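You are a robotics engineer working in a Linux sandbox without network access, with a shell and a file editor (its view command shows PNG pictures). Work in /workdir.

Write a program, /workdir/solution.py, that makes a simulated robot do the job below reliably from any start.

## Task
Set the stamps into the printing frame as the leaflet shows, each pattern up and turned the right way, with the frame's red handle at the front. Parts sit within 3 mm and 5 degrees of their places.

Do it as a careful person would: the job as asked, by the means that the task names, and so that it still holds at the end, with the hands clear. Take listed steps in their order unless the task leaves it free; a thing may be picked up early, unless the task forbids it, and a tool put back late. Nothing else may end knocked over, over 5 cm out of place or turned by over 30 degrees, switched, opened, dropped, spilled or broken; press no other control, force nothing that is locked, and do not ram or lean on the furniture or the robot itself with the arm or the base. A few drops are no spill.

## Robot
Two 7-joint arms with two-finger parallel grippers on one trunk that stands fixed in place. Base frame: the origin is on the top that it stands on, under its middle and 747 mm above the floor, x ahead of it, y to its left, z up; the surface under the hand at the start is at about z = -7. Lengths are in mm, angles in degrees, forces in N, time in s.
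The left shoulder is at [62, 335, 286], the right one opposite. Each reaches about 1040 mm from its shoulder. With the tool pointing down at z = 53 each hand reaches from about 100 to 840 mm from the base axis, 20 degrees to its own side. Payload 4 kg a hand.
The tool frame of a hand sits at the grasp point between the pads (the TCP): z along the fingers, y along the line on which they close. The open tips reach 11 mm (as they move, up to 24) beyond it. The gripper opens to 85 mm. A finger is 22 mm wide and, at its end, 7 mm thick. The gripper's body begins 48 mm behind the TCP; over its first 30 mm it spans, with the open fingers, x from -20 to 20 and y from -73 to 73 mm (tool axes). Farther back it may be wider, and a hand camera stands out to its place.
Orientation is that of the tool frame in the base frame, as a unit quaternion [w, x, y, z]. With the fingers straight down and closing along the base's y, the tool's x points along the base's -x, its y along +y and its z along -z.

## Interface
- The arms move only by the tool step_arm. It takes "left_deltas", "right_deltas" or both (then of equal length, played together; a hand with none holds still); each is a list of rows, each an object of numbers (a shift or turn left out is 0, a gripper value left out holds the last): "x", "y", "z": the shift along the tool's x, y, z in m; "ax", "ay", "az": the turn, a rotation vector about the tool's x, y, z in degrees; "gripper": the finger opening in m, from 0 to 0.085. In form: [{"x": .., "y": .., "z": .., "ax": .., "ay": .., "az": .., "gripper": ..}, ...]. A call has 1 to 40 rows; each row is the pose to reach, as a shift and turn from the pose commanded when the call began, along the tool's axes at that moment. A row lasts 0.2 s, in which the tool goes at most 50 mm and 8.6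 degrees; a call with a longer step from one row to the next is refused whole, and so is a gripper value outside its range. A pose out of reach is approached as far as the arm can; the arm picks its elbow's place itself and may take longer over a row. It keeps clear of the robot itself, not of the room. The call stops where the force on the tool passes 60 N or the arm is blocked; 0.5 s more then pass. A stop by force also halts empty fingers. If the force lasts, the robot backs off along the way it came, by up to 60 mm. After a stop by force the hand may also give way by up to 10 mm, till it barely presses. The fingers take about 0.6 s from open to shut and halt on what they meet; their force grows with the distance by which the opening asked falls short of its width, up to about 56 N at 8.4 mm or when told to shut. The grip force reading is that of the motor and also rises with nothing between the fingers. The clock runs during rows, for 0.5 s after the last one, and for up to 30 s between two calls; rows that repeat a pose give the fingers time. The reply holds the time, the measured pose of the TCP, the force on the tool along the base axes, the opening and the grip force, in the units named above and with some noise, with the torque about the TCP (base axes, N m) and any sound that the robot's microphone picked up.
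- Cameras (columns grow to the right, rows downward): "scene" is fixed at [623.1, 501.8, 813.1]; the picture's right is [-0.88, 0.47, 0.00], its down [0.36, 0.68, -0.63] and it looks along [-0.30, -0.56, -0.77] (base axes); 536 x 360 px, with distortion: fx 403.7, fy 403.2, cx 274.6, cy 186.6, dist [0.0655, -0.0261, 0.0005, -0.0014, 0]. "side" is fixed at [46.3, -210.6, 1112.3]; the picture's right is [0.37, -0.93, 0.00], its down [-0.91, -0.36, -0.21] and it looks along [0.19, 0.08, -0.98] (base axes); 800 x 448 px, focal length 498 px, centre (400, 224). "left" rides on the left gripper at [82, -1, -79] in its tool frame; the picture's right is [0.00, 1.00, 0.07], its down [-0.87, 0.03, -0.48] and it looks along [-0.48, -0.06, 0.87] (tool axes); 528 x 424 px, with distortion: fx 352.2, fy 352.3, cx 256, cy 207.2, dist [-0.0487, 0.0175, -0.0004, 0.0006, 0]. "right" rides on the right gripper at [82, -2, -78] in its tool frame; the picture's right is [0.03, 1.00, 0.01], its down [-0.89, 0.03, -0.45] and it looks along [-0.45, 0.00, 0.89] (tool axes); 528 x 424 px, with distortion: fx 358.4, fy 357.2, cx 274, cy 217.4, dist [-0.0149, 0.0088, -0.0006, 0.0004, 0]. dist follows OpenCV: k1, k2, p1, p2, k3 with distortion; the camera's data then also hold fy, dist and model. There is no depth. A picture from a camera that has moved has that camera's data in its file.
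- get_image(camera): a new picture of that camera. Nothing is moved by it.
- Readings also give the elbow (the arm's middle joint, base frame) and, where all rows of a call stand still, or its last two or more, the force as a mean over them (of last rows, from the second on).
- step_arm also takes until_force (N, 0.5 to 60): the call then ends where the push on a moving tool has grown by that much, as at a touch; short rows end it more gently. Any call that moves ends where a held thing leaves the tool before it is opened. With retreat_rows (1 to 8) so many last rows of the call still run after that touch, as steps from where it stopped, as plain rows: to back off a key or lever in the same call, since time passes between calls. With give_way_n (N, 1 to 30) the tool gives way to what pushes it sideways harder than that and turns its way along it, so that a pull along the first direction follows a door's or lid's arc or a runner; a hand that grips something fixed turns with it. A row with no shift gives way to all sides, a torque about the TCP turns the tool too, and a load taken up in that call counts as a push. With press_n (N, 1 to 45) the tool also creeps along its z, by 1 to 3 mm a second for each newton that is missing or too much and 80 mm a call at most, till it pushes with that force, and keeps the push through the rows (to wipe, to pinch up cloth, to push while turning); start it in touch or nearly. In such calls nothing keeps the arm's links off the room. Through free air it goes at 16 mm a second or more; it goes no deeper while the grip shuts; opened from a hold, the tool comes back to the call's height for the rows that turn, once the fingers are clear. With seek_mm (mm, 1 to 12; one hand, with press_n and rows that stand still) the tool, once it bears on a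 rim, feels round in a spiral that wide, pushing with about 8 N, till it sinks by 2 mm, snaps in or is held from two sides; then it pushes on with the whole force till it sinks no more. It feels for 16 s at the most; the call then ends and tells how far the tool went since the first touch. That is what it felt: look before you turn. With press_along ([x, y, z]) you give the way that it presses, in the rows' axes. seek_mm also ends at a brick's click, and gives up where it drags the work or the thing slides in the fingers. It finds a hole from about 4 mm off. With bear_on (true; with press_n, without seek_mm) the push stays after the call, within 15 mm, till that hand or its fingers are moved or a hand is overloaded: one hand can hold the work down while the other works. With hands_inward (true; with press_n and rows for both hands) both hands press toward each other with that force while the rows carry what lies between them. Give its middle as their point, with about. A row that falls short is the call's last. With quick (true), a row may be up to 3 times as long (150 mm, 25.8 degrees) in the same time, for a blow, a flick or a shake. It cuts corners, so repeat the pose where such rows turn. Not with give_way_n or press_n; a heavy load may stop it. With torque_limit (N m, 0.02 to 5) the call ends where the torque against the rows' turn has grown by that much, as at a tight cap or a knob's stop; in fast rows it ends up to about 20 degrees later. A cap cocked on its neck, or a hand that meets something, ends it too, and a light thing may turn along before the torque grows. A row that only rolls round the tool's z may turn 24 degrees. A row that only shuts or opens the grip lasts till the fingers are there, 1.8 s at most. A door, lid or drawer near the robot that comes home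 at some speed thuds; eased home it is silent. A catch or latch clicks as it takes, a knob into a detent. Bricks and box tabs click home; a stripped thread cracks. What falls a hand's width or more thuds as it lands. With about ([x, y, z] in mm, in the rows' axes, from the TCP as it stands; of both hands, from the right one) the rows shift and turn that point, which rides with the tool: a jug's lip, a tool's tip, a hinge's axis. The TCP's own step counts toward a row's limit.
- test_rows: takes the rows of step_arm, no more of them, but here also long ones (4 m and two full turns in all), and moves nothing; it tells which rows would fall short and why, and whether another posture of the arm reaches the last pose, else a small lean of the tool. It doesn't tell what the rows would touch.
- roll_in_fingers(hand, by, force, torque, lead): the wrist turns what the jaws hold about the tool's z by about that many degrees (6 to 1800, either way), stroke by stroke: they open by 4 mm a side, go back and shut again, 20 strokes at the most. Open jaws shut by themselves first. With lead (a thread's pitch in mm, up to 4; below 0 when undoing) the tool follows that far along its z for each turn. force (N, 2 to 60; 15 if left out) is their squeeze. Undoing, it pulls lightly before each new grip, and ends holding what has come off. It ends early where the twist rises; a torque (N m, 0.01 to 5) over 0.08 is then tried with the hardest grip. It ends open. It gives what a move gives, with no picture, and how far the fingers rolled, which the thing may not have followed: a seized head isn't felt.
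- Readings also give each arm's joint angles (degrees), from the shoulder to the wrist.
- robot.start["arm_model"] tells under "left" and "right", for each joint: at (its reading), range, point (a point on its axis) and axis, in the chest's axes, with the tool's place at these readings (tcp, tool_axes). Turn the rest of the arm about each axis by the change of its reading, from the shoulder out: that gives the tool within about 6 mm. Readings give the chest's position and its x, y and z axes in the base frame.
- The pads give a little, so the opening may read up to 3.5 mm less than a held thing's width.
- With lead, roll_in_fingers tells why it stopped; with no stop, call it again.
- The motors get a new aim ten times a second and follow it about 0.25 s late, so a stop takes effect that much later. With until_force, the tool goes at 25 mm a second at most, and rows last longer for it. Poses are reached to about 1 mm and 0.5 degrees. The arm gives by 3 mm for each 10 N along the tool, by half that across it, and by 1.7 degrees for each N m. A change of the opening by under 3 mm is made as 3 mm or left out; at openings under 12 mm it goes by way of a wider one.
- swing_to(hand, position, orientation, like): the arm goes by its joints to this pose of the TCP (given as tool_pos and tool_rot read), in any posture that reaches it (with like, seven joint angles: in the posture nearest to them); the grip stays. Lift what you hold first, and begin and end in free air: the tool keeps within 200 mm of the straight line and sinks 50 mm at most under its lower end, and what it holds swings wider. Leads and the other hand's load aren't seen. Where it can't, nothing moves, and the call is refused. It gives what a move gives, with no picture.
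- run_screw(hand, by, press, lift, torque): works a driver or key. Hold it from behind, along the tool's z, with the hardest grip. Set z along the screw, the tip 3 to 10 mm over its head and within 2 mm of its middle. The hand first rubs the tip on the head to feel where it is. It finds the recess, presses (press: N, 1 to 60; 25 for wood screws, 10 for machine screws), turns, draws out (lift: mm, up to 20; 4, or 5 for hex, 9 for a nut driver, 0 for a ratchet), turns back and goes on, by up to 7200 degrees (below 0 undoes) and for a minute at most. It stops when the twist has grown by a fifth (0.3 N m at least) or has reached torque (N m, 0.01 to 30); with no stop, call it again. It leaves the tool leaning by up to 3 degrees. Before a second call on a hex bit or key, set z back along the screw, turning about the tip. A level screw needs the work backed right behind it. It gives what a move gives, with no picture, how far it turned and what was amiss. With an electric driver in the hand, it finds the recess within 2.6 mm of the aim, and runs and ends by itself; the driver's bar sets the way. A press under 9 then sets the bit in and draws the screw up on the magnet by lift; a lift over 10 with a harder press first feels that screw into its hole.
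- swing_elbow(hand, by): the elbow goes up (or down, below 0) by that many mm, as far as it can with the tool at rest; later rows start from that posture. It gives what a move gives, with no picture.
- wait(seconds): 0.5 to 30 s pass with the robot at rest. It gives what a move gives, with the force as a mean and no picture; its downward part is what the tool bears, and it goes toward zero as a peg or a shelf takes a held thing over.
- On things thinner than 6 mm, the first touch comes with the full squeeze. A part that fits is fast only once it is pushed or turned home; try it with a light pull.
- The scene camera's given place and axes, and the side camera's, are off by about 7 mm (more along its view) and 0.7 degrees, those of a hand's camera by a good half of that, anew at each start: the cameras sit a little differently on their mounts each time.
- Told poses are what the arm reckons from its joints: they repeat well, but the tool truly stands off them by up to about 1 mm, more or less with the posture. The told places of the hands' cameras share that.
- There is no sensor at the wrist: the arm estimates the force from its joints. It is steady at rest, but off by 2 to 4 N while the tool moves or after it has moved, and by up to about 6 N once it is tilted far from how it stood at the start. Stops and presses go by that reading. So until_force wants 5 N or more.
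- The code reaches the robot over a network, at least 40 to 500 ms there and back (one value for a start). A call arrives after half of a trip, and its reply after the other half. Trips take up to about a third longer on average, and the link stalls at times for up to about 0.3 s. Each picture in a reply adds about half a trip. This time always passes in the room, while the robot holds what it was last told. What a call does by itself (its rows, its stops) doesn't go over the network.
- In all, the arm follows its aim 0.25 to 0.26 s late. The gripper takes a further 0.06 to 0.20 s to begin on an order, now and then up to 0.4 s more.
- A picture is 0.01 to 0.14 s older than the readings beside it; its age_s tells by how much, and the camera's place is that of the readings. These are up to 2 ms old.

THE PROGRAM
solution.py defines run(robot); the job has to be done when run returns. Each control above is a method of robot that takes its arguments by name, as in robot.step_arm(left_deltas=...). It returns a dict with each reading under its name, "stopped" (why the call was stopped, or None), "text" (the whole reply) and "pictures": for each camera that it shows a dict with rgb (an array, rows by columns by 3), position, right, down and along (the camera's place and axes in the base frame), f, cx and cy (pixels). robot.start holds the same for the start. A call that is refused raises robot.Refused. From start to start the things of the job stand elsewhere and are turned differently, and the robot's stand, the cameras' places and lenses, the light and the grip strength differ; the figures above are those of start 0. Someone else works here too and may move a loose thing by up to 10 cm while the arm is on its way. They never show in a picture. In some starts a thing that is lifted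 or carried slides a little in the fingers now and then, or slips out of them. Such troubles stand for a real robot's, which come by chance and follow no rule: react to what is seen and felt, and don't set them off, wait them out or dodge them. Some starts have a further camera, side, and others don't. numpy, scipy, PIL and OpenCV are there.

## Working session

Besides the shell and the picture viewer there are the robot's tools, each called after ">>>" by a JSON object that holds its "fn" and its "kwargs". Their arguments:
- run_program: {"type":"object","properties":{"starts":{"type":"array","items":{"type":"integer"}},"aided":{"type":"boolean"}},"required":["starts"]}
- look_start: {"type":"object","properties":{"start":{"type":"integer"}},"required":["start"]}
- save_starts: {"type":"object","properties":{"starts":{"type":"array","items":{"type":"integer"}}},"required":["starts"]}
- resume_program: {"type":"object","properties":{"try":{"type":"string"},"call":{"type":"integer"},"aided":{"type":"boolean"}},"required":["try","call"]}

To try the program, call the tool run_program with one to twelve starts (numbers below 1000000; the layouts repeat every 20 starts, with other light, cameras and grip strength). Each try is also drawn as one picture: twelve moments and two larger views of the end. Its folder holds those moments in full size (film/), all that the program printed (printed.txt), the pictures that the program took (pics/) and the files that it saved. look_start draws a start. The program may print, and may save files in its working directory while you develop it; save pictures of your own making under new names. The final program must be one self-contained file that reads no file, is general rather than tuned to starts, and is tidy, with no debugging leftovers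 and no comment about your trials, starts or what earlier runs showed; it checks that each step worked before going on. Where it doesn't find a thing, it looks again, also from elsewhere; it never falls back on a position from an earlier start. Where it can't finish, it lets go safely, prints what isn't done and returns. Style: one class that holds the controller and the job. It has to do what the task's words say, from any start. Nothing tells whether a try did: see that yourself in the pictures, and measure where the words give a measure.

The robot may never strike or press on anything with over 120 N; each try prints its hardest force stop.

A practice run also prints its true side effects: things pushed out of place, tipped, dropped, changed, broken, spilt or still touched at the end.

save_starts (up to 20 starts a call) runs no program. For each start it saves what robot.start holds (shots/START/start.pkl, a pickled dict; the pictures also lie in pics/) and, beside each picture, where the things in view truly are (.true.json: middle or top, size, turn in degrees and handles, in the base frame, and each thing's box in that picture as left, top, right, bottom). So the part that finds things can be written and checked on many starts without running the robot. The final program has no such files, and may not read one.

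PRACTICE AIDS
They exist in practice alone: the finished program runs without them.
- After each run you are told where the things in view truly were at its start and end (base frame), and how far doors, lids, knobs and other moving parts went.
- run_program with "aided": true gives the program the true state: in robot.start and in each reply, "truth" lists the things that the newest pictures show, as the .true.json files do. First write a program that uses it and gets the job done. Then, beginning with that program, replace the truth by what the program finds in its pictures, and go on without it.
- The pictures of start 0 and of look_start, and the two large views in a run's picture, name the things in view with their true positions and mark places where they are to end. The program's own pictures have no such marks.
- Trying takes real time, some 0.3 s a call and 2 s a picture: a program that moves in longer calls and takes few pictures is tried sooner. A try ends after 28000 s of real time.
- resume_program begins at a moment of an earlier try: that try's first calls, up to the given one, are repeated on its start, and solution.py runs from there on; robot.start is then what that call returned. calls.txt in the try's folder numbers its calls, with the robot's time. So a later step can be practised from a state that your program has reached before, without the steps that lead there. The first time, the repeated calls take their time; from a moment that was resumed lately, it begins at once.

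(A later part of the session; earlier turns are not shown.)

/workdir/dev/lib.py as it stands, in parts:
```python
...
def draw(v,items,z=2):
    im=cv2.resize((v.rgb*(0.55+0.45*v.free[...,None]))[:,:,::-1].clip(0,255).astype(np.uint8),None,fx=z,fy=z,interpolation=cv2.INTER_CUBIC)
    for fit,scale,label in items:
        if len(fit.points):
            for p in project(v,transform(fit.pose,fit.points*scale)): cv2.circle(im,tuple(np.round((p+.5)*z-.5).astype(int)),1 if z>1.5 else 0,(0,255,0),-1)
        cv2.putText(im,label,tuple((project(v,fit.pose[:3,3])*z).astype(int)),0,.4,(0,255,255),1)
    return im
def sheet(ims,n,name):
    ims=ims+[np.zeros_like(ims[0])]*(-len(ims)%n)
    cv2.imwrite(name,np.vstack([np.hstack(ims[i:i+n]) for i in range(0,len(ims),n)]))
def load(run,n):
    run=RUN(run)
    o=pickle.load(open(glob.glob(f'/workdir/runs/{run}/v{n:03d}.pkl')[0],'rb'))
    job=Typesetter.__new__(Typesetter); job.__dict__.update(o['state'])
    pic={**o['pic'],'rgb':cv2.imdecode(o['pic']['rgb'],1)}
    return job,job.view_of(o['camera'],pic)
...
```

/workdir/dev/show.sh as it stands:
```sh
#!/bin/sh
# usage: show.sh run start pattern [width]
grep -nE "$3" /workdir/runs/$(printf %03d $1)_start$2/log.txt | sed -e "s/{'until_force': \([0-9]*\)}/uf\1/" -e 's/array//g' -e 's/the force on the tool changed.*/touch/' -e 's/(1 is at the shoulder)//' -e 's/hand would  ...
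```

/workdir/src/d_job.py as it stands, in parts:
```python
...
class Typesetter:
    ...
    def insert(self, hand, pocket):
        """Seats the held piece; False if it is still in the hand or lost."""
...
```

```bash
cd /workdir && dev/show.sh 11 13 'plan|SEAT|FAIL|ASIDE|grip|UNREACH' 150 | cut -d: -f1- | awk 'length>0' | sed -e "s/tilt 0.0//g" | head -120
```

```text
59: plan ('chevron', '(143.1 107.0 -7.8 | -77.4 )', 'right', 'pocket', 0, 'cost 2', 'spare 16', '(0.0 0.0 32.8 | 180.0 )') 0.3s
62: plan ('chevron', '(143.2 107.0 -8.1 | -77.6 )', 'right', 'pocket', 0, 'cost -15', 'spare 16', '(0.0 0.0 32.8 | 180.0 )') 0.3s
70: grip q 0.96 l 0.89 [-0.11 0.15 -0.34 0.04 0.28 -0.02]
79:SEAT 0 q 0.92 l 0.96 [ 0.69 0.51 -0.74 0.62 -0. 0.17]
80: plan ('chevron', '(208.9 173.3 -8.1 | -162.9 )', 'right', 'pocket', 3, 'cost 4', 'spare 16', '(0.0 0.0 32.8 | 0.0 )') 0.3s
83: plan ('chevron', '(208.7 173.3 -7.9 | -163.1 )', 'right', 'pocket', 3, 'cost -12', 'spare 16', '(0.0 0.0 32.8 | 0.0 )') 0.3s
91: grip q 1.00 l 0.85 [ 0.02 -0.17 -0.71 0.01 -0.75 -0.01]
100:SEAT 3 q 0.90 l 0.97 [ 0.04 -0.22 -0.98 -0.19 0.05 0.06]
101: plan ('chevron', '(143.2 107.0 -8.1 | -77.6 )', 'right', 'pocket', 1, 'cost 6', 'spare 16', '(0.0 0.0 32.8 | 180.0 )') 0.3s
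104: plan ('chevron', '(208.7 173.3 -7.9 | -163.1 )', 'right', 'pocket', 4, 'cost 2', 'spare 16', '(0.0 0.0 32.8 | 0.0 )') 0.2s
107: plan ('chevron', '(186.4 246.3 -8.2 | -154.3 )', 'right', 'pocket', 4, 'cost 4', 'spare 16', '(0.0 0.0 32.8 | 180.0 )') 0.2s
112: plan ('chevron', '(186.8 246.7 -8.1 | -154.4 )', 'right', 'pocket', 1, 'cost -13', 'spare 16', '(0.0 0.0 32.8 | 180.0 )') 0.2s
120: grip q 1.00 l 0.89 [ 0.11 0.18 -0.69 0.05 0.3 -0.04]
129:SEAT 1 q 0.93 l 0.95 [-0.4 0.56 -0.75 0.15 0.27 0.4 ]
130: plan ('chevron', '(186.8 246.7 -8.1 | -154.4 )', 'right', 'pocket', 4, 'cost 7', 'spare 16', '(0.0 0.0 32.8 | 0.0 )') 0.2s
133: plan ('diamond', '(67.5 114.1 -8.2 | -0.4 )', 'right', 'pocket', 2, 'cost 14', 'spare 16', '(0.0 0.0 32.8 | 0.0 )') 0.2s
137: plan ('diamond', '(67.8 114.2 -7.9 | -0.4 )', 'right', 'pocket', 2, 'cost -4', 'spare 16', '(0.0 0.0 32.8 | 0.0 )') 0.1s
145: grip q 0.90 l 0.90 [-0.24 -0.19 -1.13 0.08 -0.01 0.04]
154:SEAT 2 q 0.85 l 0.97 [-1.03 0.39 -0.96 0.04 0.8 -0.55]
155: plan ('chevron', '(427.6 -230.0 -7.7 | 54.6 )', 'right', 'pocket', 4, 'cost 12', 'spare 16', '(0.0 0.0 32.8 | 180.0 )') 0.1s
159: plan ('chevron', '(427.6 -230.6 -8.2 | 54.5 )', 'right', 'pocket', 4, 'cost -6', 'spare 16', '(0.0 0.0 32.8 | 180.0 )') 0.1s
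167: grip q 0.90 l 0.91 [ 0.56 0.25 -0.2 -0.03 0.25 0.01]
176:SEAT 4 q 0.85 l 0.97 [-0.14 -0.21 -0.83 -0.08 -0.02 -0.35]
177: plan ('cross', '(433.9 -324.8 -8.0 | 28.4 )', 'right', 'pocket', 9, 'cost 4', 'spare 16', '(0.0 0.0 32.8 | 0.0 )') 0.3s
180: plan ('cross', '(434.1 -324.4 -7.9 | 28.3 )', 'right', 'pocket', 5, 'cost -13', 'spare 16', '(0.0 0.0 32.8 | 0.0 )') 0.3s
188: grip q 0.97 l 0.92 [-0.42 -0.07 -0.62 0.04 0.23 0.08]
197:SEAT 5 q 0.86 l 0.97 [ 0.35 0.44 -0.85 0.59 -0.38 0.24]
198: plan ('cross', '(227.7 91.0 -8.1 | 9.7 )', 'right', 'pocket', 9, 'cost 2', 'spare 16', '(0.0 0.0 32.8 | 90.0 )') 0.3s
201: plan ('cross', '(227.4 91.4 -8.0 | 9.7 )', 'right', 'pocket', 9, 'cost -15', 'spare 16', '(0.0 0.0 32.8 | 90.0 )') 0.3s
209: grip q 0.98 l 0.85 [ 0.08 0.55 -0.32 0.42 -0.07 -0.04]
218:SEATBAD 9 q 0.87 l 0.97 [ 3.17 0.37 -1.02 0.22 -6.37 0.04]
219: plan ('dot', '(299.2 138.8 -8.1 | -1.1 )', 'right', 'pocket', 7, 'cost 6', 'spare 16', '(0.0 0.0 32.8 | 180.0 )') 0.2s
222: plan ('dot', '(299.4 138.6 -8.0 | -1.1 )', 'right', 'pocket', 7, 'cost -12', 'spare 16', '(0.0 0.0 32.8 | 180.0 )') 0.2s
231: grip q 0.86 l 0.91 [-0.37 0.1 -0.69 -0.02 0.05 0.05]
240:SEAT 7 q 0.84 l 0.97 [ 1.01 0.83 -1.06 0.61 -0.49 0.06]
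241: plan ('bar', '(281.6 236.2 -8.1 | 33.8 )', 'right', 'pocket', 8, 'cost 6', 'spare 16', '(0.0 0.0 32.8 | 0.0 )') 0.1s
244: plan ('bar', '(282.2 235.3 -8.4 | 33.6 )', 'right', 'pocket', 8, 'cost -13', 'spare 16', '(0.0 0.0 32.8 | 0.0 )') 0.1s
252: grip q 0.99 l 0.81 [ 0.51 -0.14 -1.38 -0.04 -0.36 0.01]
261:SEAT 8 q 0.77 l 0.95 [ 1.84 1.34 -0.66 1.67 -3.34 0.04]
262: plan ('bar', '(282.2 235.3 -8.4 | 33.6 )', 'right', 'pocket', 6, 'cost 7', 'spare 16', '(0.0 0.0 32.8 | 0.0 )') 0.1s
265: plan ('bar', '(328.3 -384.7 -7.7 | 24.7 )', 'right', 'pocket', 6, 'cost 18', 'spare 16', '(0.0 0.0 32.8 | 0.0 )') 0.1s
268: plan ('bar', '(322.9 -387.2 -8.1 | 24.2 )', 'right', 'pocket', 6, 'cost -8', 'spare 16', '(0.0 0.0 32.8 | 0.0 )') 0.1s
276: grip q 0.96 l 0.88 [ 0.24 -0.1 0.49 0.03 0.25 0.01]
285:SEATBAD 6 q 0.81 l 0.94 [ 2.87 0.73 -0.24 0.82 -5.91 0.1 ]
286: plan ('chevron', '(427.6 -230.6 -8.2 | 54.5 )', 'right', 'pocket', 11, 'cost 9', 'spare 16', '(0.0 0.0 32.8 | 90.0 )') 0.2s
289: plan ('bar', '(322.9 -387.2 -8.1 | 24.2 )', 'right', 'pocket', 10, 'cost 10', 'spare 16', '(0.0 0.0 32.8 | -90.0 )') 0.2s
293: plan ('bar', '(303.0 -326.1 -7.9 | 13.9 )', 'right', 'pocket', 10, 'cost 22', 'spare 16', '(-0.0 -3.5 34.4 | 90.0 tilt 12.0)') 0.2s
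297: plan ('bar', '(303.0 -325.4 -8.0 | 14.1 )', 'right', 'pocket', 10, 'cost 2', 'spare 16', '(-0.0 -3.5 34.4 | 90.0 tilt 12.0)') 0.2s
305: grip q 0.92 l 0.93 [ 0.3 -0.04 -1.28 -0.04 -0.02 -0.12]
314:SEAT 10 q 0.87 l 0.98 [-0.25 -1.47 -1.36 -0.79 -0.46 0.04]
315: plan ('diamond', '(67.8 114.2 -7.9 | -0.4 )', 'right', 'pocket', 12, 'cost 12', 'spare 16', '(0.0 0.0 32.8 | 0.0 )') 0.2s
318: plan ('diamond', '(261.9 -267.8 -8.0 | 41.7 )', 'left', 'pocket', 12, 'cost 33', 'spare 16', '(0.0 0.0 32.8 | 180.0 )') 0.2s
322: UNREACH left 24 (261.9 -267.8 24.8 | -138.3 ) left (row 8: the arm would meet the robot's body; short by 8.0 mm and 3.0 degr
327: plan ('diamond', '(262.1 -268.4 -8.0 | 41.8 )', 'left', 'pocket', 12, 'cost -13', 'spare 16', '(0.0 0.0 32.8 | 180.0 )') 0.1s
336: grip q 0.96 l 0.89 [ 0. 0.06 -1.05 -0.02 -0.26 0.02]
345:SEAT 12 q 0.92 l 0.94 [-0.53 0.12 -0.21 -0.13 0.2 0.05]
346: plan ('bar', '(303.0 -325.4 -8.0 | 14.1 )', 'left', 'pocket', 14, 'cost 11', 'spare 16', '(0.0 0.0 32.8 | -90.0 )') 0.1s
349: plan ('chevron', '(106.5 -205.9 -7.7 | -60.5 )', 'left', 'pocket', 11, 'cost 17', 'spare 16', '(0.0 3.5 34.4 | -90.0 tilt 12.0)') 0.1s
352: plan ('chevron', '(106.7 -206.2 -7.9 | -60.4 )', 'left', 'pocket', 11, 'cost -1', 'spare 16', '(0.0 3.5 34.4 | -90.0 tilt 12.0)') 0.1s
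360: grip q 0.90 l 0.93 [-0.09 -0.17 -0.69 0.01 -0.01 0. ]
369:SEAT 11 q 0.79 l 0.96 [ 0.37 1.21 -0.99 2.13 -0.65 -0.23]
370: plan ('chevron', '(106.7 -206.2 -7.9 | -60.4 )', 'left', 'pocket', 13, 'cost 16', 'spare 16', '(0.0 3.5 34.4 | -90.0 tilt 12.0)') 0.1s
373: plan ('chevron', '(87.1 -35.3 -7.7 | -143.1 )', 'left', 'pocket', 13, 'cost 45', 'spare 16', '(0.0 6.9 34.9 | -90.0 tilt 24.0)') 0.1s
376: plan ('chevron', '(87.3 -34.9 -7.8 | -143.4 )', 'left', 'pocket', 13, 'cost 28', 'spare 16', '(0.0 6.9 34.9 | -90.0 tilt 24.0)') 0.1s
386: grip q 0.96 l 0.94 [-0.15 0.05 -1.62 0.03 -0.03 0.09]
395:SEAT 13 q 0.83 l 0.95 [-0.57 -0.21 -1.22 0.03 -0.34 0.2 ]
396: plan ('bar', '(145.8 -311.1 -8.2 | 23.0 )', 'left', 'pocket', None, 'cost 49', 'spare 16', '(11.6 -0.0 33.2 | 180.0 tilt 45.0)') 0.3s
399: plan ('bar', '(145.4 -311.7 -7.9 | 23.1 )', 'left', 'pocket', None, 'cost 30', 'spare 16', '(11.6 -0.0 33.2 | 180.0 tilt 45.0)') 0.3s
405:ASIDE
411: plan ('bar', '(203.1 -295.3 -7.7 | 23.2 )', 'left', 'pocket', 14, 'cost 3', 'spare 16', '(0.0 0.0 32.8 | -90.0 )') 0.0s
414: plan ('bar', '(203.7 -295.4 -7.9 | 23.0 )', 'left', 'pocket', 14, 'cost -15', 'spare 16', '(0.0 0.0 32.8 | -90.0 )') 0.0s
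422: grip q 0.93 l 0.88 [-0.13 -0.3 -0.39 0.3 -0.08 0.05]
431:SEAT 14 q 0.82 l 0.96 [-0.23 0.41 -1.12 1.14 -0.15 -0.11]
432: plan ('strip', '(336.3 208.4 -7.3 | 99.2 )', 'left', 'pocket', 16, 'cost 25', 'spare 16', '(0.0 0.0 34.3 | 0.0 )') 0.2s
436: plan ('strip', '(336.9 207.2 -8.5 | 99.2 )', 'left', 'pocket', 16, 'cost 7', 'spare 16', '(0.0 0.0 34.3 | 0.0 )') 0.1s
446: grip q 1.00 l 0.88 [-0.11 -0.06 -0.7 0.06 0.08 0.19]
453: grip q 1.00 l 0.88 [-0.07 0.02 0.06 0.05 0.21 -0.06]
462:SEAT 16 q 0.94 l 0.93 [-0.98 0.16 -1.71 0.42 0.5 -0.16]
463: plan ('strip', '(336.9 207.2 -8.5 | 99.2 )', 'left', 'pocket', 15, 'cost 25', 'spare 16', '(0.0 0.0 34.3 | 180.0 )') 0.1s
466: plan ('strip', '(482.5 -319.3 -7.9 | -88.6 )', 'left', 'pocket', 15, 'cost 42', 'spare 16', '(-23.8 0.0 35.8 | 0.0 tilt 12.0)') 0.2s
469: plan ('strip', '(482.5 -319.5 -8.4 | 91.6 )', 'left', 'pocket', 15, 'cost 16', 'spare 16', '(23.8 -0.0 35.8 | 180.0 tilt 12.0)') 0.0s
477: grip q 0.99 l 0.92 [-0.05 -0.07 -0.64 -0.06 -0.27 0.1 ]
479:INSERTFAIL 15 held True
480:ASIDE
487: plan ('strip', '(155.5 121.9 -7.7 | -124.1 )', 'left', 'pocket', 15, 'cost 20', 'spare 16', '(23.8 -0.0 35.8 | 180.0 tilt 12.0)') 0.1s
490: plan ('strip', '(155.0 120.8 -8.3 | 55.9 )', 'left', 'pocket', 15, 'cost 20', 'spare 16', '(-23.8 0.0 35.8 | 0.0 tilt 12.0)') 0.1s
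499: grip q 1.00 l 0.92 [ 0.05 0.08 -1.16 0.07 0.3 0.15]
501:INSERTFAIL 15 held True
502:ASIDE
508: plan ('strip', '(358.7 -297.2 -7.7 | -79.1 )', 'left', 'pocket', 15, 'cost 5', 'spare 16', '(0.0 0.0 34.3 | 0.0 )') 0.1s
511: plan ('strip', '(359.3 -297.2 -8.7 | 100.8 )', 'left', 'pocket', 15, 'cost -10', 'spare 16', '(0.0 0.0 34.3 | 180.0 )') 0.1s
519: grip q 1.00 l 0.89 [-0.21 -0.04 -0.87 -0.06 0.07 0.13]
521:INSERTFAIL 15 held True
522:ASIDE
```

View /workdir/runs/011_start13/film.png

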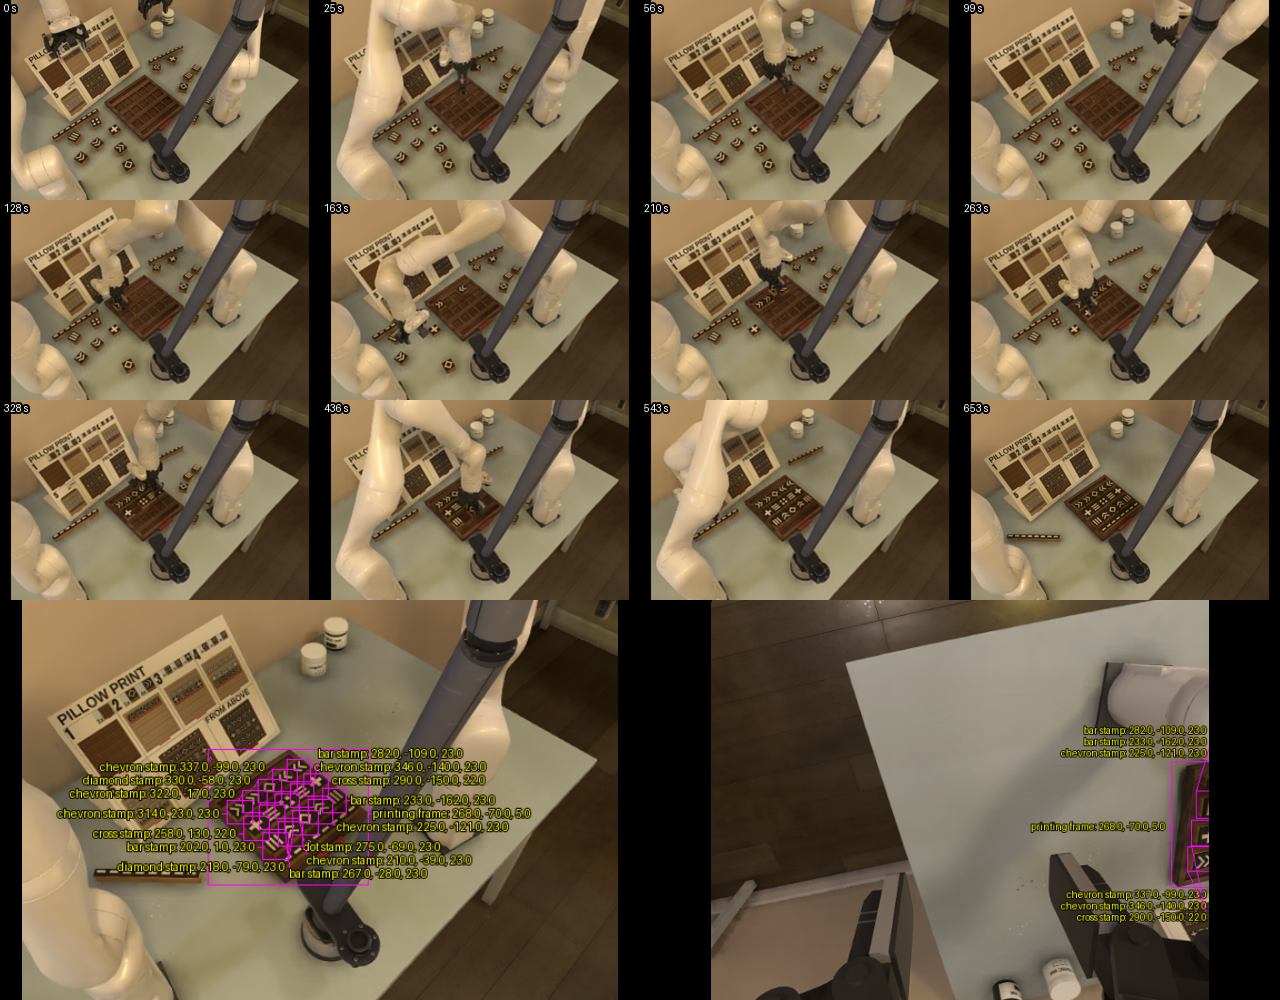

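```bash
cd /workdir && dev/show.sh 11 13 '.' 210 | sed -n '63,79p;444,462p;474,479p'; echo; dev/show.sh 11 3 'plan|SEAT|FAIL|ASIDE|GRIP|NOROUTE|frame None' 120 | sed -e "s/tilt 0.0//g" | tail -62
```

```text
63: play t=117 right 2 (143.2 107.0 44.2 | 102.4 tilt 0.0) err [-0.13 -0.05 -0.24 0.18 -0.14 -0.1 ] F [-0.6, -1.1, 2.0] gap 53.2 j7 59.8 el [-11. -42. 584.] 
64: play t=118 right 4 (143.2 107.0 24.7 | 102.4 tilt 0.0) err [-0.23 0.15 -0.08 -0.34 0.13 -0.1 ] F [0.8, -1.3, 1.4] gap 53.2 j7 61.6 el [ -9. -29. 572.] uf12 
65: play t=120 right 2 (143.0 107.2 24.6 | 102.3 tilt 0.4) err [-0.1 -0.2 0.2 -0.02 0.16 -0. ] F [0.6, -1.3, 1.9] gap 37.1 j7 61.7 el [ -9. -29. 572.] 
66: play t=121 right 3 (143.2 107.0 82.1 | 102.4 tilt 0.0) err [ 0.57 -0.45 -0.3 0.09 -0.07 -0.1 ] F [0.1, -1.2, -0.4] gap 37.1 j7 57.3 el [-18. -63. 602.] 
67:PICK chevron
68: play t=123 right 8 (312.6 22.6 82.1 | 101.3 tilt 0.0) err [ 0.07 0.37 -0.6 0.31 0.19 0.17] F [0.0, -0.2, 1.7] gap 37.1 j7 81.1 el [103. -63. 608.] 
69: look 15 right
70: grip q 0.96 l 0.89 [-0.11 0.15 -0.34 0.04 0.28 -0.02]
71: frame ('q 0.93 n 297', ([ 0.12, -0.07, 0.07, -0. , -0.03, -0.09]))
72: play t=128 right 16 (313.1 23.2 45.9 | 101.2 tilt 0.3) err [ 0.04 0.82 0.91 -0.13 -0.35 0.08] F [0.5, -0.9, 0.6] gap 37.1 j7 82.9 el [112. -43. 590.] uf22 
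73: play t=129 right 3 (313.1 24.0 40.0 | 101.3 tilt 0.6) err [ 0.1 -0.4 1.6 0.15 0.18 -0. ] F [0.1, -1.1, 5.8] gap 37.1 j7 83.5 el [116. -42. 587.] uf10 
74: play t=131 right 2 (313.2 23.6 41.6 | 101.3 tilt 0.4) err [ 0.1 -0.3 -0.1 -0.02 0.16 -0.09] F [0.3, -0.4, 1.9] gap 45.8 j7 83.5 el [116. -42. 587.] 
75: play t=132 right 3 (313.3 23.3 82.4 | 101.2 tilt 0.3) err [-0.6 0. -1.84 0.02 -0.16 0.09] F [0.7, -0.1, 0.2] gap 45.8 j7 79.6 el [103. -63. 608.] 
76:INSERT 0 held False
77: look 16 right
78: frame ('q 0.92 n 333', ([-1.13, 0.47, -0.62, -0.07, 0.05, 0.16]))
79:SEAT 0 q 0.92 l 0.96 [ 0.69 0.51 -0.74 0.62 -0. 0.17]
444: play t=558 left 13 (170.4 -87.5 83.6 | -79.6 tilt 0.1) err [ 0.13 0.2 0.12 0.1 -0.02 0.13] F [-2.1, -0.6, 1.4] gap 16.4 j7 -14.6 el [190. 121. 627.] 
445: look 70 left
446: grip q 1.00 l 0.88 [-0.11 -0.06 -0.7 0.06 0.08 0.19]
447: frame ('q 0.97 n 78', ([ 0.42, 0.27, 0.31, -0.03, -0.03, 0.06]))
448: play t=563 left 16 (171.5 -88.5 48.2 | -79.7 tilt 0.1) err [ 1.16 -0.02 2.85 0.33 -0.32 -0.15] F [-0.7, 1.6, 7.6] gap 16.4 j7 -14.5 el [191. 99. 612.] uf22 
449: play t=564 left 4 (172.7 -88.5 41.7 | -79.9 tilt 0.4) err [ 0.5 0. 9.37 -0.26 0.22 0.09] F [-1.4, 1.7, -0.8] gap 16.4 j7 -14.4 el [192. 100. 612.] uf10 stopped in row 4 (left hand): touch
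450: play t=566 left 2 (170.8 -88.0 84.3 | -79.7 tilt 0.1) err [-0.34 0.8 -0.28 -0.1 -0.11 -0.15] F [-1.9, -1.6, -0.8] gap 16.4 j7 -12.9 el [186. 121. 629.] 
451: play t=566 left 1 (170.8 -88.0 84.3 | -79.7 tilt 0.1) err [-0.84 -0.3 0.22 -0.1 -0.11 -0.15] F [-0.8, -0.9, 0.1] gap 16.4 j7 -12.9 el [186. 121. 629.] 
452: look 71 left
453: grip q 1.00 l 0.88 [-0.07 0.02 0.06 0.05 0.21 -0.06]
454: frame ('q 1.00 n 80', ([0.06, 0.11, 0.09, 0.01, 0.01, 0.02]))
455: play t=571 left 16 (171.7 -88.5 48.2 | -79.6 tilt 0.3) err [ 0.83 0.09 0.63 -0.26 0.33 0.34] F [-3.2, -1.6, -1.5] gap 16.4 j7 -12.9 el [189. 99. 613.] uf22 
456: play t=572 left 3 (172.5 -88.4 41.8 | -79.3 tilt 0.7) err [-0.5 0.2 0.95 0.34 -0.13 -0. ] F [-0.2, -0.7, 2.2] gap 16.4 j7 -13.2 el [189. 94. 609.] uf10 
457: play t=574 left 2 (172.0 -88.2 42.7 | -79.3 tilt 0.3) err [-0.3 -0.2 -1.1 0. 0. 0. ] F [-1.2, -0.4, 1.7] gap 24.5 j7 -13.4 el [189. 93. 609.] 
458: play t=575 left 3 (171.7 -88.4 84.2 | -79.3 tilt 0.3) err [ 0.7 0.3 0.28 -0.09 0.07 0. ] F [0.0, -1.4, -0.9] gap 24.5 j7 -11.4 el [183. 121. 630.] 
459:INSERT 16 held False
460: look 72 left
461: frame ('q 0.95 n 104', ([ 0.13, 0.98, -0.1 , 0. , -0.01, 0.45]))
462:SEAT 16 q 0.94 l 0.93 [-0.98 0.16 -1.71 0.42 0.5 -0.16]
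474:PICK strip
475: play t=592 left 12 (371.2 -26.0 85.1 | -79.1 tilt 12.0) err [ 0.73 0.18 0.79 0.03 0.28 -0.19] F [-0.7, 0.1, -0.9] gap 16.4 j7 18.9 el [282. 226. 628.] 
476: look 75 left
477: grip q 0.99 l 0.92 [-0.05 -0.07 -0.64 -0.06 -0.27 0.1 ]
478: frame None
479:INSERTFAIL 15 held True

330: plan ('chevron', '(151.3 267.0 -5.9 | 144.9 )', 'right', 'pocket', 11, 'cost 23', 'spare 16', '(0.0 0.0 33.
335: NOROUTE right (151.3 267.0 86.2 | -125.1 ) 4.0s
336: plan ('bar', '(95.2 109.4 -4.0 | 87.1 )', 'right', 'pocket', 14, 'cost 24', 'spare 16', '(-0.0 -3.6 34.8 | 
340: plan ('bar', '(90.9 105.8 -5.4 | 86.6 )', 'right', 'pocket', 14, 'cost 9', 'spare 16', '(-0.0 -3.6 34.8 | 9
360:SEAT 14 q 0.97 l 0.95 [-0.31 0.26 -0.58 0.18 -0.23 -0.81]
361: plan ('chevron', '(151.3 267.0 -5.9 | 144.9 )', 'right', 'pocket', 13, 'cost 35', 'spare 16', '(0.0 3.6 34.
366: NOROUTE right (149.2 264.0 87.8 | 54.9 tilt 12.0) 3.3s
367: plan ('chevron', '(278.5 -336.9 -4.3 | -134.2 )', 'right', 'pocket', 11, 'cost 35', 'spare 16', '(0.0 3.6 3
371: plan ('chevron', '(151.3 267.0 -5.9 | 144.9 )', 'right', 'pocket', 11, 'cost 47', 'spare 16', '(-0.0 -3.6 3
376: NOROUTE right (153.4 270.0 87.8 | -125.1 tilt 12.0) 4.7s
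377: plan ('chevron', '(151.3 267.0 -5.9 | 144.9 )', 'right', 'pocket', 11, 'cost 48', 'spare 16', '(-0.0 -3.6 3
382: NOROUTE right (153.4 270.0 87.8 | 54.9 tilt 12.0) 3.4s
383: plan ('chevron', '(151.3 267.0 -5.9 | 144.9 )', 'right', 'pocket', 11, 'cost 57', 'spare 16', '(0.0 3.6 34.
388: NOROUTE right (149.2 264.0 87.8 | -125.1 tilt 12.0) 4.4s
389: plan ('diamond', '(149.9 -276.9 -4.1 | 26.0 )', 'left', 'pocket', 12, 'cost 57', 'spare 16', '(3.6 0.0 34.8
396: plan ('diamond', '(150.1 -276.5 -4.3 | 26.0 )', 'left', 'pocket', 12, 'cost 12', 'spare 16', '(3.6 0.0 34.8
405: GRIPBAD q 0.31 l 0.62 [ 0. -0. 0. 0. 0. 0.]
406: frame None
407:INSERTFAIL 12 held True
408:ASIDE
414: plan ('diamond', '(95.2 -92.6 -4.0 | -83.8 )', 'left', 'pocket', 12, 'cost 6', 'spare 16', '(0.0 0.0 33.2 |
417: plan ('diamond', '(95.6 -94.5 -4.2 | 6.3 )', 'left', 'pocket', 12, 'cost -7', 'spare 16', '(0.0 0.0 33.2 | 
426: frame None
427:INSERTFAIL 12 held True
428:ASIDE
434: plan ('diamond', '(101.7 -152.2 -4.0 | -84.0 )', 'left', 'pocket', 12, 'cost -10', 'spare 16', '(0.0 0.0 33
437: plan ('diamond', '(101.4 -152.9 -4.3 | 6.0 )', 'left', 'pocket', 12, 'cost -10', 'spare 16', '(0.0 0.0 33.2
446: frame None
447:INSERTFAIL 12 held True
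448:ASIDE
454: plan ('diamond', '(230.8 -228.6 -4.0 | 6.0 )', 'left', 'pocket', 12, 'cost -15', 'spare 16', '(0.0 0.0 33.2
457: plan ('diamond', '(231.4 -229.1 -4.3 | 6.1 )', 'left', 'pocket', 12, 'cost -15', 'spare 16', '(0.0 0.0 33.2
466: frame None
467:INSERTFAIL 12 held True
468:ASIDE
474: plan ('diamond', '(198.2 69.6 -4.0 | 6.5 )', 'left', 'pocket', 12, 'cost -15', 'spare 16', '(0.0 0.0 33.2 |
477: plan ('diamond', '(197.6 69.1 -4.2 | 6.8 )', 'left', 'pocket', 12, 'cost -15', 'spare 16', '(0.0 0.0 33.2 |
486: frame None
487:INSERTFAIL 12 held True
488:ASIDE
494: plan ('diamond', '(257.8 76.1 -4.0 | 6.6 )', 'left', 'pocket', 12, 'cost -15', 'spare 16', '(0.0 0.0 33.2 |
497: plan ('diamond', '(257.9 75.3 -4.2 | 6.6 )', 'left', 'pocket', 12, 'cost -15', 'spare 16', '(0.0 0.0 33.2 |
506: frame None
507:INSERTFAIL 12 held True
508:ASIDE
514: plan ('diamond', '(290.4 -222.1 -4.0 | 6.0 )', 'left', 'pocket', 12, 'cost -15', 'spare 16', '(0.0 0.0 33.2
517: plan ('diamond', '(291.4 -222.8 -4.1 | 6.4 )', 'left', 'pocket', 12, 'cost -15', 'spare 16', '(0.0 0.0 33.2
526: frame None
527:INSERTFAIL 12 held True
528:ASIDE
534: plan ('strip', '(390.8 145.5 -4.2 | 106.5 )', 'left', 'pocket', 16, 'cost 14', 'spare 16', '(0.0 0.0 34.3 |
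537: plan ('strip', '(390.8 144.3 -4.1 | 106.5 )', 'left', 'pocket', 16, 'cost -12', 'spare 16', '(0.0 0.0 34.3 
568:SEAT 16 q 0.86 l 0.93 [ 0.37 0.06 -0.57 -0.04 0.24 -0.07]
569: plan ('strip', '(390.8 144.3 -4.1 | 106.5 )', 'left', 'pocket', 15, 'cost 9', 'spare 16', '(0.0 0.0 34.3 | 
572: plan ('strip', '(412.5 -380.6 -4.3 | 59.1 )', 'right', 'pocket', 15, 'cost 22', 'spare 16', '(0.0 0.0 34.3 
577: plan ('strip', '(412.5 -375.7 -5.5 | 58.7 )', 'right', 'pocket', 15, 'cost -14', 'spare 16', '(0.0 0.0 34.3
586: frame None
587:INSERTFAIL 15 held True
588:ASIDE
594: plan ('strip', '(335.5 149.8 -4.0 | -173.7 )', 'right', 'pocket', 15, 'cost -12', 'spare 16', '(0.0 0.0 34.
598: plan ('strip', '(334.2 148.7 -5.2 | 6.3 )', 'right', 'pocket', 15, 'cost -12', 'spare 16', '(0.0 0.0 34.3 |
615:SEAT 15 q 0.99 l 0.96 [ 0.46 -0.37 -1.27 -0.01 -0.52 0.03]
```

```bash
cd /workdir && dev/show.sh 11 3 '.' 230 | sed -n '330,335p;340,360p;366,371p;396,407p;423,426p;538,568p' | cut -c1-215; cat > dev/pv.py <<'E'
import sys; sys.path.insert(0,'/workdir/dev')
from lib import *
ims=[]
for a in sys.argv[1:]:
    r,n=a.split(':')
    for k in n.split(','):
        job,v=load(r,int(k)); im=draw(v,[],1); cv2.putText(im,r+':'+k,(5,15),0,.5,(0,255,255)); ims.append(cv2.resize(im,(528,424)))
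sheet(ims,min(3,len(ims)),'/workdir/tmp/pv.png')
E
```

```text
330: plan ('chevron', '(151.3 267.0 -5.9 | 144.9 tilt 0.0)', 'right', 'pocket', 11, 'cost 23', 'spare 16', '(0.0 0.0 33.2 | 90.0 tilt 0.0)') 0.2s
331: UNREACH right 25 (151.3 267.0 27.4 | -125.1 tilt 0.0) right (row 25: the arm would meet the robot's body; short by 51.0 mm and 0.0 degrees; no clear posture reaches the last pose from here; it d
332: UNREACH right 24 (151.3 267.0 27.4 | -125.1 tilt 0.0) right (row 24: the arm would meet the robot's body; short by 34.0 mm and 0.0 degrees; no clear posture reaches the last pose from here; it d
333: UNREACH right 25 (151.3 267.0 27.4 | -125.1 tilt 0.0) right (row 25: the arm would meet the robot's body; short by 43.0 mm and 0.0 degrees; no clear posture reaches the last pose from here; it d
334: UNREACH right 25 (151.3 267.0 27.4 | -125.1 tilt 0.0) right (row 25: the arm would meet the robot's body; short by 56.0 mm and 0.0 degrees; no clear posture reaches the last pose from here; it d
335: NOROUTE right (151.3 267.0 86.2 | -125.1 tilt 0.0) 4.0s
340: plan ('bar', '(90.9 105.8 -5.4 | 86.6 tilt 0.0)', 'right', 'pocket', 14, 'cost 9', 'spare 16', '(-0.0 -3.6 34.8 | 90.0 tilt 12.0)') 0.2s
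341: play t=414 right 3 (94.6 105.6 46.1 | 176.6 tilt 12.0) err [-0.46 -0.92 -0.09 -0.36 0.07 -0.05] F [1.6, -2.2, 1.5] gap 48.8 j7 74.1 el [257. -94. 573.] 
342: play t=415 right 4 (94.6 105.6 29.4 | 176.6 tilt 12.0) err [ 0.74 -0.12 -0.31 -0.01 -0.17 0.02] F [0.1, 0.2, 3.2] gap 48.8 j7 73.4 el [258. -85. 565.] uf12 
343: play t=417 right 2 (95.3 105.5 29.1 | 176.7 tilt 11.8) err [-0.5 0. 1.3 0. 0. 0. ] F [0.5, 0.1, 1.6] gap 33.1 j7 73.4 el [258. -85. 565.] 
344: play t=418 right 3 (94.6 105.6 87.8 | 176.6 tilt 12.0) err [ 0.54 0.58 -0.38 0.1 0.06 -0.1 ] F [2.1, -0.5, 1.2] gap 33.1 j7 75.4 el [ 253. -118. 594.] 
345:PICK bar
346: elbow t=420 [ 253. -118. 594.] [ 154. -104. 628.] j7 104.1 [ 0.19 -0.42 0.45 -0.11 0.12 -0.01] t: 420.3
347: play t=424 right 13 (135.5 20.0 121.7 | 87.6 tilt 8.3) err [ 0.82 0.51 0.56 -0.21 -0.31 0.24] F [-0.5, 0.2, 0.9] gap 33.1 j7 30.5 el [ 80. -146. 664.] 
348: play t=427 right 13 (175.9 -66.2 119.2 | -2.0 tilt 8.5) err [-0.66 -0.77 -0.34 0.12 0.2 -0.13] F [-0.2, -1.5, 0.0] gap 33.1 j7 -42.8 el [ 33. -150. 665.] 
349: play t=430 right 12 (213.1 -145.8 87.8 | -84.2 tilt 12.1) err [-0.03 0.91 -0.28 -0.23 0.05 0.04] F [-0.4, -0.2, -0.1] gap 33.1 j7 -95.5 el [-11. -80. 617.] 
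350: look 52 right
351: grip q 0.94 l 0.88 [-0.97 0.62 -5.41 2.5 -0.09 -0.02]
352: frame ('q 0.88 n 177', ([ 5.09, 4.9 , 0.26, -0.16, -0.07, -0.05]))
353: play t=435 right 16 (218.2 -150.9 49.7 | -84.2 tilt 9.7) err [ 0.94 0.27 0.2 -0.05 0.01 -0.03] F [3.6, -0.8, 2.1] gap 33.1 j7 -84.6 el [ 33. -62. 609.] uf22 
354: play t=436 right 3 (219.1 -150.6 44.7 | -84.2 tilt 9.7) err [-0.3 -0.1 1.8 -0. -0. -0. ] F [3.9, -1.5, 7.7] gap 33.1 j7 -84.0 el [ 35. -59. 607.] uf10 
355: play t=438 right 2 (218.8 -150.7 46.5 | -84.2 tilt 9.7) err [ 0. 0.1 -0.1 0.08 0.08 -0.01] F [1.7, -0.1, 2.2] gap 41.9 j7 -84.0 el [ 36. -59. 607.] 
356: play t=439 right 3 (218.8 -150.6 93.3 | -84.2 tilt 9.7) err [-0.5 -0.5 -1.74 0.16 0.01 0. ] F [0.8, -1.1, -0.2] gap 41.9 j7 -92.7 el [ 5. -97. 632.] 
357:INSERT 14 held False
358: look 53 right
359: frame ('q 0.94 n 213', ([-0.85, 2.29, -0.34, 0.02, -0. , 0.45]))
360:SEAT 14 q 0.97 l 0.95 [-0.31 0.26 -0.58 0.18 -0.23 -0.81]
366: NOROUTE right (149.2 264.0 87.8 | 54.9 tilt 12.0) 3.3s
367: plan ('chevron', '(278.5 -336.9 -4.3 | -134.2 tilt 0.0)', 'right', 'pocket', 11, 'cost 35', 'spare 16', '(0.0 3.6 34.8 | 90.0 tilt 12.0)') 0.1s
368: elbow t=444 [ 5. -97. 632.] [ 92. -176. 676.] j7 -128.0 [ 0.09 -0.09 0.12 0.09 0.08 -0.15] t: 443.8
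369: play t=446 right 7 (281.1 -339.4 87.8 | -44.2 tilt 12.0) err [ 0.09 -0.46 -0.68 0.38 0.12 -0.02] F [0.3, -0.7, 2.4] gap 48.8 j7 -41.1 el [ 196. -426. 672.] 
370: look 54 right
371: plan ('chevron', '(151.3 267.0 -5.9 | 144.9 tilt 0.0)', 'right', 'pocket', 11, 'cost 47', 'spare 16', '(-0.0 -3.6 34.8 | 90.0 tilt 12.0)') 0.1s
396: plan ('diamond', '(150.1 -276.5 -4.3 | 26.0 tilt 0.0)', 'left', 'pocket', 12, 'cost 12', 'spare 16', '(3.6 0.0 34.8 | 0.0 tilt 12.0)') 0.1s
397: play t=467 left 3 (153.3 -274.9 47.2 | 26.0 tilt 12.0) err [ 0.78 0.61 0.41 -0.24 -0.15 0.13] F [-0.9, -0.6, 1.5] gap 50.0 j7 -123.4 el [279. 31. 485.] 
398: play t=468 left 4 (153.3 -274.9 30.5 | 26.0 tilt 12.0) err [-0.72 -0.69 0.1 -0.15 -0.02 0.12] F [-0.2, -0.6, 1.1] gap 50.0 j7 -123.5 el [279. 25. 476.] uf12 
399: play t=470 left 2 (152.6 -275.6 30.6 | 26.1 tilt 12.1) err [-0.6 0.5 0.3 0.3 -0.28 -0.01] F [-0.1, -1.4, 3.0] gap 33.1 j7 -123.7 el [277. 24. 477.] 
400: play t=472 left 3 (153.3 -274.9 87.8 | 26.0 tilt 12.0) err [ 0.28 0.31 -0.78 -0.15 -0.02 0.12] F [-0.3, -0.6, 0.6] gap 33.1 j7 -123.1 el [276. 41. 503.] 
401:PICK diamond
402: elbow t=474 [276. 41. 503.] [185. 25. 548.] j7 -101.8 [-0.11 -0.04 -0.08 0.03 -0.11 -0. ] t: 474.1
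403: play t=478 left 16 (214.0 -83.1 87.8 | -83.8 tilt 11.8) err [ 0.25 -0.27 0.2 -0.01 0.19 -0.01] F [-1.3, -1.6, 1.3] gap 33.1 j7 -10.5 el [254. 102. 582.] 
404: look 56 left
405: GRIPBAD q 0.31 l 0.62 [ 0. -0. 0. 0. 0. 0.]
406: frame None
407:INSERTFAIL 12 held True
423: play t=500 left 13 (213.7 -79.5 86.2 | -83.8 tilt 0.2) err [ 0.85 -0.98 0.19 0.13 -0.12 -0.24] F [-0.5, -1.8, -0.3] gap 33.1 j7 -14.1 el [251. 145. 612.] 
424: look 58 left
425: grip q 0.94 l 0.86 [-0.74 -0.03 0.24 0.03 0.28 0. ]
426: frame None
538: play t=616 left 3 (390.8 144.3 46.9 | -73.5 tilt 0.0) err [-0.57 -0.73 -0.49 -0.07 -0.09 -0.26] F [-1.1, -0.3, 1.6] gap 30.8 j7 13.1 el [312. 294. 621.] 
539: play t=618 left 4 (390.8 144.3 30.2 | -73.5 tilt 0.0) err [ 0.43 0.07 0.99 0.21 -0.3 0.06] F [-2.2, -1.0, 1.9] gap 30.8 j7 11.1 el [320. 284. 613.] uf12 
540: play t=619 left 2 (391.2 144.4 31.2 | -73.4 tilt 0.4) err [ 0.1 0.1 -0.3 -0.09 0.07 0.09] F [-2.2, -1.0, 1.8] gap 14.8 j7 11.1 el [321. 284. 613.] 
541: play t=621 left 3 (390.8 144.3 87.3 | -73.5 tilt 0.0) err [-0.27 -0.13 0.31 -0.18 0.14 0.15] F [-1.6, -2.1, -0.3] gap 14.8 j7 17.4 el [286. 314. 640.] 
542:PICK strip
543: play t=624 left 13 (172.2 -84.0 87.3 | -83.8 tilt 0.2) err [-0.74 0.34 -2.29 0.29 0.05 -0.08] F [-2.5, -1.5, 0.5] gap 14.8 j7 -17.1 el [219. 130. 620.] 
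544: look 70 left
545: grip q 0.96 l 0.92 [ 0.15 -0.06 -2.45 -0.04 -0.02 0.07]
546: frame ('q 0.95 n 203', ([-4.41, -1.9 , 4.82, -0.41, -0. , 0.4 ]))
547: play t=629 left 16 (169.6 -81.3 51.8 | -83.4 tilt 0.6) err [ 0.6 0.48 1.31 -0.13 -0.27 -0.24] F [-2.7, 0.0, 2.9] gap 14.8 j7 -20.2 el [225. 113. 606.] uf22 
548: play t=631 left 3 (170.2 -80.8 46.0 | -83.7 tilt 0.5) err [-0.1 0.2 4.6 0.01 -0.16 0. ] F [-1.8, -1.1, 2.5] gap 14.8 j7 -20.5 el [225. 111. 605.] uf10 stopped in row 3 (left hand): touch
549: play t=632 left 2 (170.2 -80.6 89.7 | -83.4 tilt 0.6) err [ 0.24 -0.5 0.07 0.17 0.08 0.33] F [-1.4, -0.6, 0.6] gap 14.8 j7 -17.3 el [222. 136. 623.] 
550: play t=633 left 1 (170.2 -80.6 89.7 | -83.4 tilt 0.6) err [-0.06 -0.2 -0.43 -0.17 0.38 -0.24] F [-1.1, -0.6, 0.5] gap 14.8 j7 -16.7 el [223. 138. 623.] 
551: look 71 left
552: grip q 0.96 l 0.92 [-0.48 -0.01 0.32 -0.07 1.59 0.04]
553: frame ('q 0.95 n 211', ([ 0.05, -0.34, 0.4 , 0.19, 0.06, -0.04]))
554: play t=638 left 16 (170.5 -81.7 51.6 | -83.5 tilt 1.5) err [ 0.73 0.33 0.64 -0.18 -0.09 0.16] F [-2.3, -1.6, 1.2] gap 14.8 j7 -18.2 el [223. 107. 603.] uf22 
555: play t=639 left 3 (171.2 -81.4 45.8 | -83.4 tilt 1.3) err [ 0.2 0.2 4.72 -0.32 -0.02 -0.16] F [-1.9, -1.9, 2.5] gap 14.8 j7 -18.5 el [223. 107. 604.] uf10 stopped in row 3 (left hand): touch
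556: play t=640 left 2 (169.8 -81.2 89.4 | -83.5 tilt 1.5) err [-0.92 -0.71 0.09 0.64 -0.2 -0.01] F [-1.5, -1.6, 0.8] gap 14.8 j7 -15.9 el [216. 127. 620.] 
557: play t=642 left 1 (169.8 -81.2 89.4 | -83.5 tilt 1.5) err [ 0.88 0.49 -0.31 -0.03 0.25 0. ] F [-1.9, -1.8, 0.8] gap 14.8 j7 -15.3 el [219. 130. 621.] 
558: look 72 left
559: grip q 0.96 l 0.91 [-0.38 -0.04 0.05 -0.06 1.21 -0.05]
560: frame ('q 0.95 n 214', ([0.05, 0.65, 0.19, 0.15, 0.04, 0.07]))
561: play t=646 left 16 (169.9 -82.4 51.4 | -83.4 tilt 2.7) err [-0.52 -0.13 -0.44 -0.05 -0.14 0.12] F [-1.1, -0.5, 0.6] gap 14.8 j7 -18.6 el [224. 102. 599.] uf22 
562: play t=648 left 3 (169.4 -82.5 45.7 | -83.3 tilt 2.6) err [ 0.4 0. 1.44 0.09 -0.08 -0. ] F [-1.0, -0.3, 2.2] gap 14.8 j7 -18.8 el [224. 99. 597.] uf10 
563: play t=649 left 2 (169.8 -82.5 47.1 | -83.3 tilt 2.7) err [-0.4 -0.9 -1.2 0. 0. 0. ] F [-1.1, 0.1, 0.3] gap 23.6 j7 -18.9 el [224. 97. 596.] 
564: play t=650 left 3 (169.4 -83.4 89.3 | -83.3 tilt 2.7) err [ 0.9 0.7 0.65 0. 0. -0. ] F [-1.3, -1.8, 0.5] gap 23.6 j7 -16.0 el [218. 125. 617.] 
565:INSERT 16 held False
566: look 73 left
567: frame ('q 0.97 n 241', ([ 0.54, -1.04, -0.25, 0.12, -0.03, 0.17]))
568:SEAT 16 q 0.86 l 0.93 [ 0.37 0.06 -0.57 -0.04 0.24 -0.07]
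```

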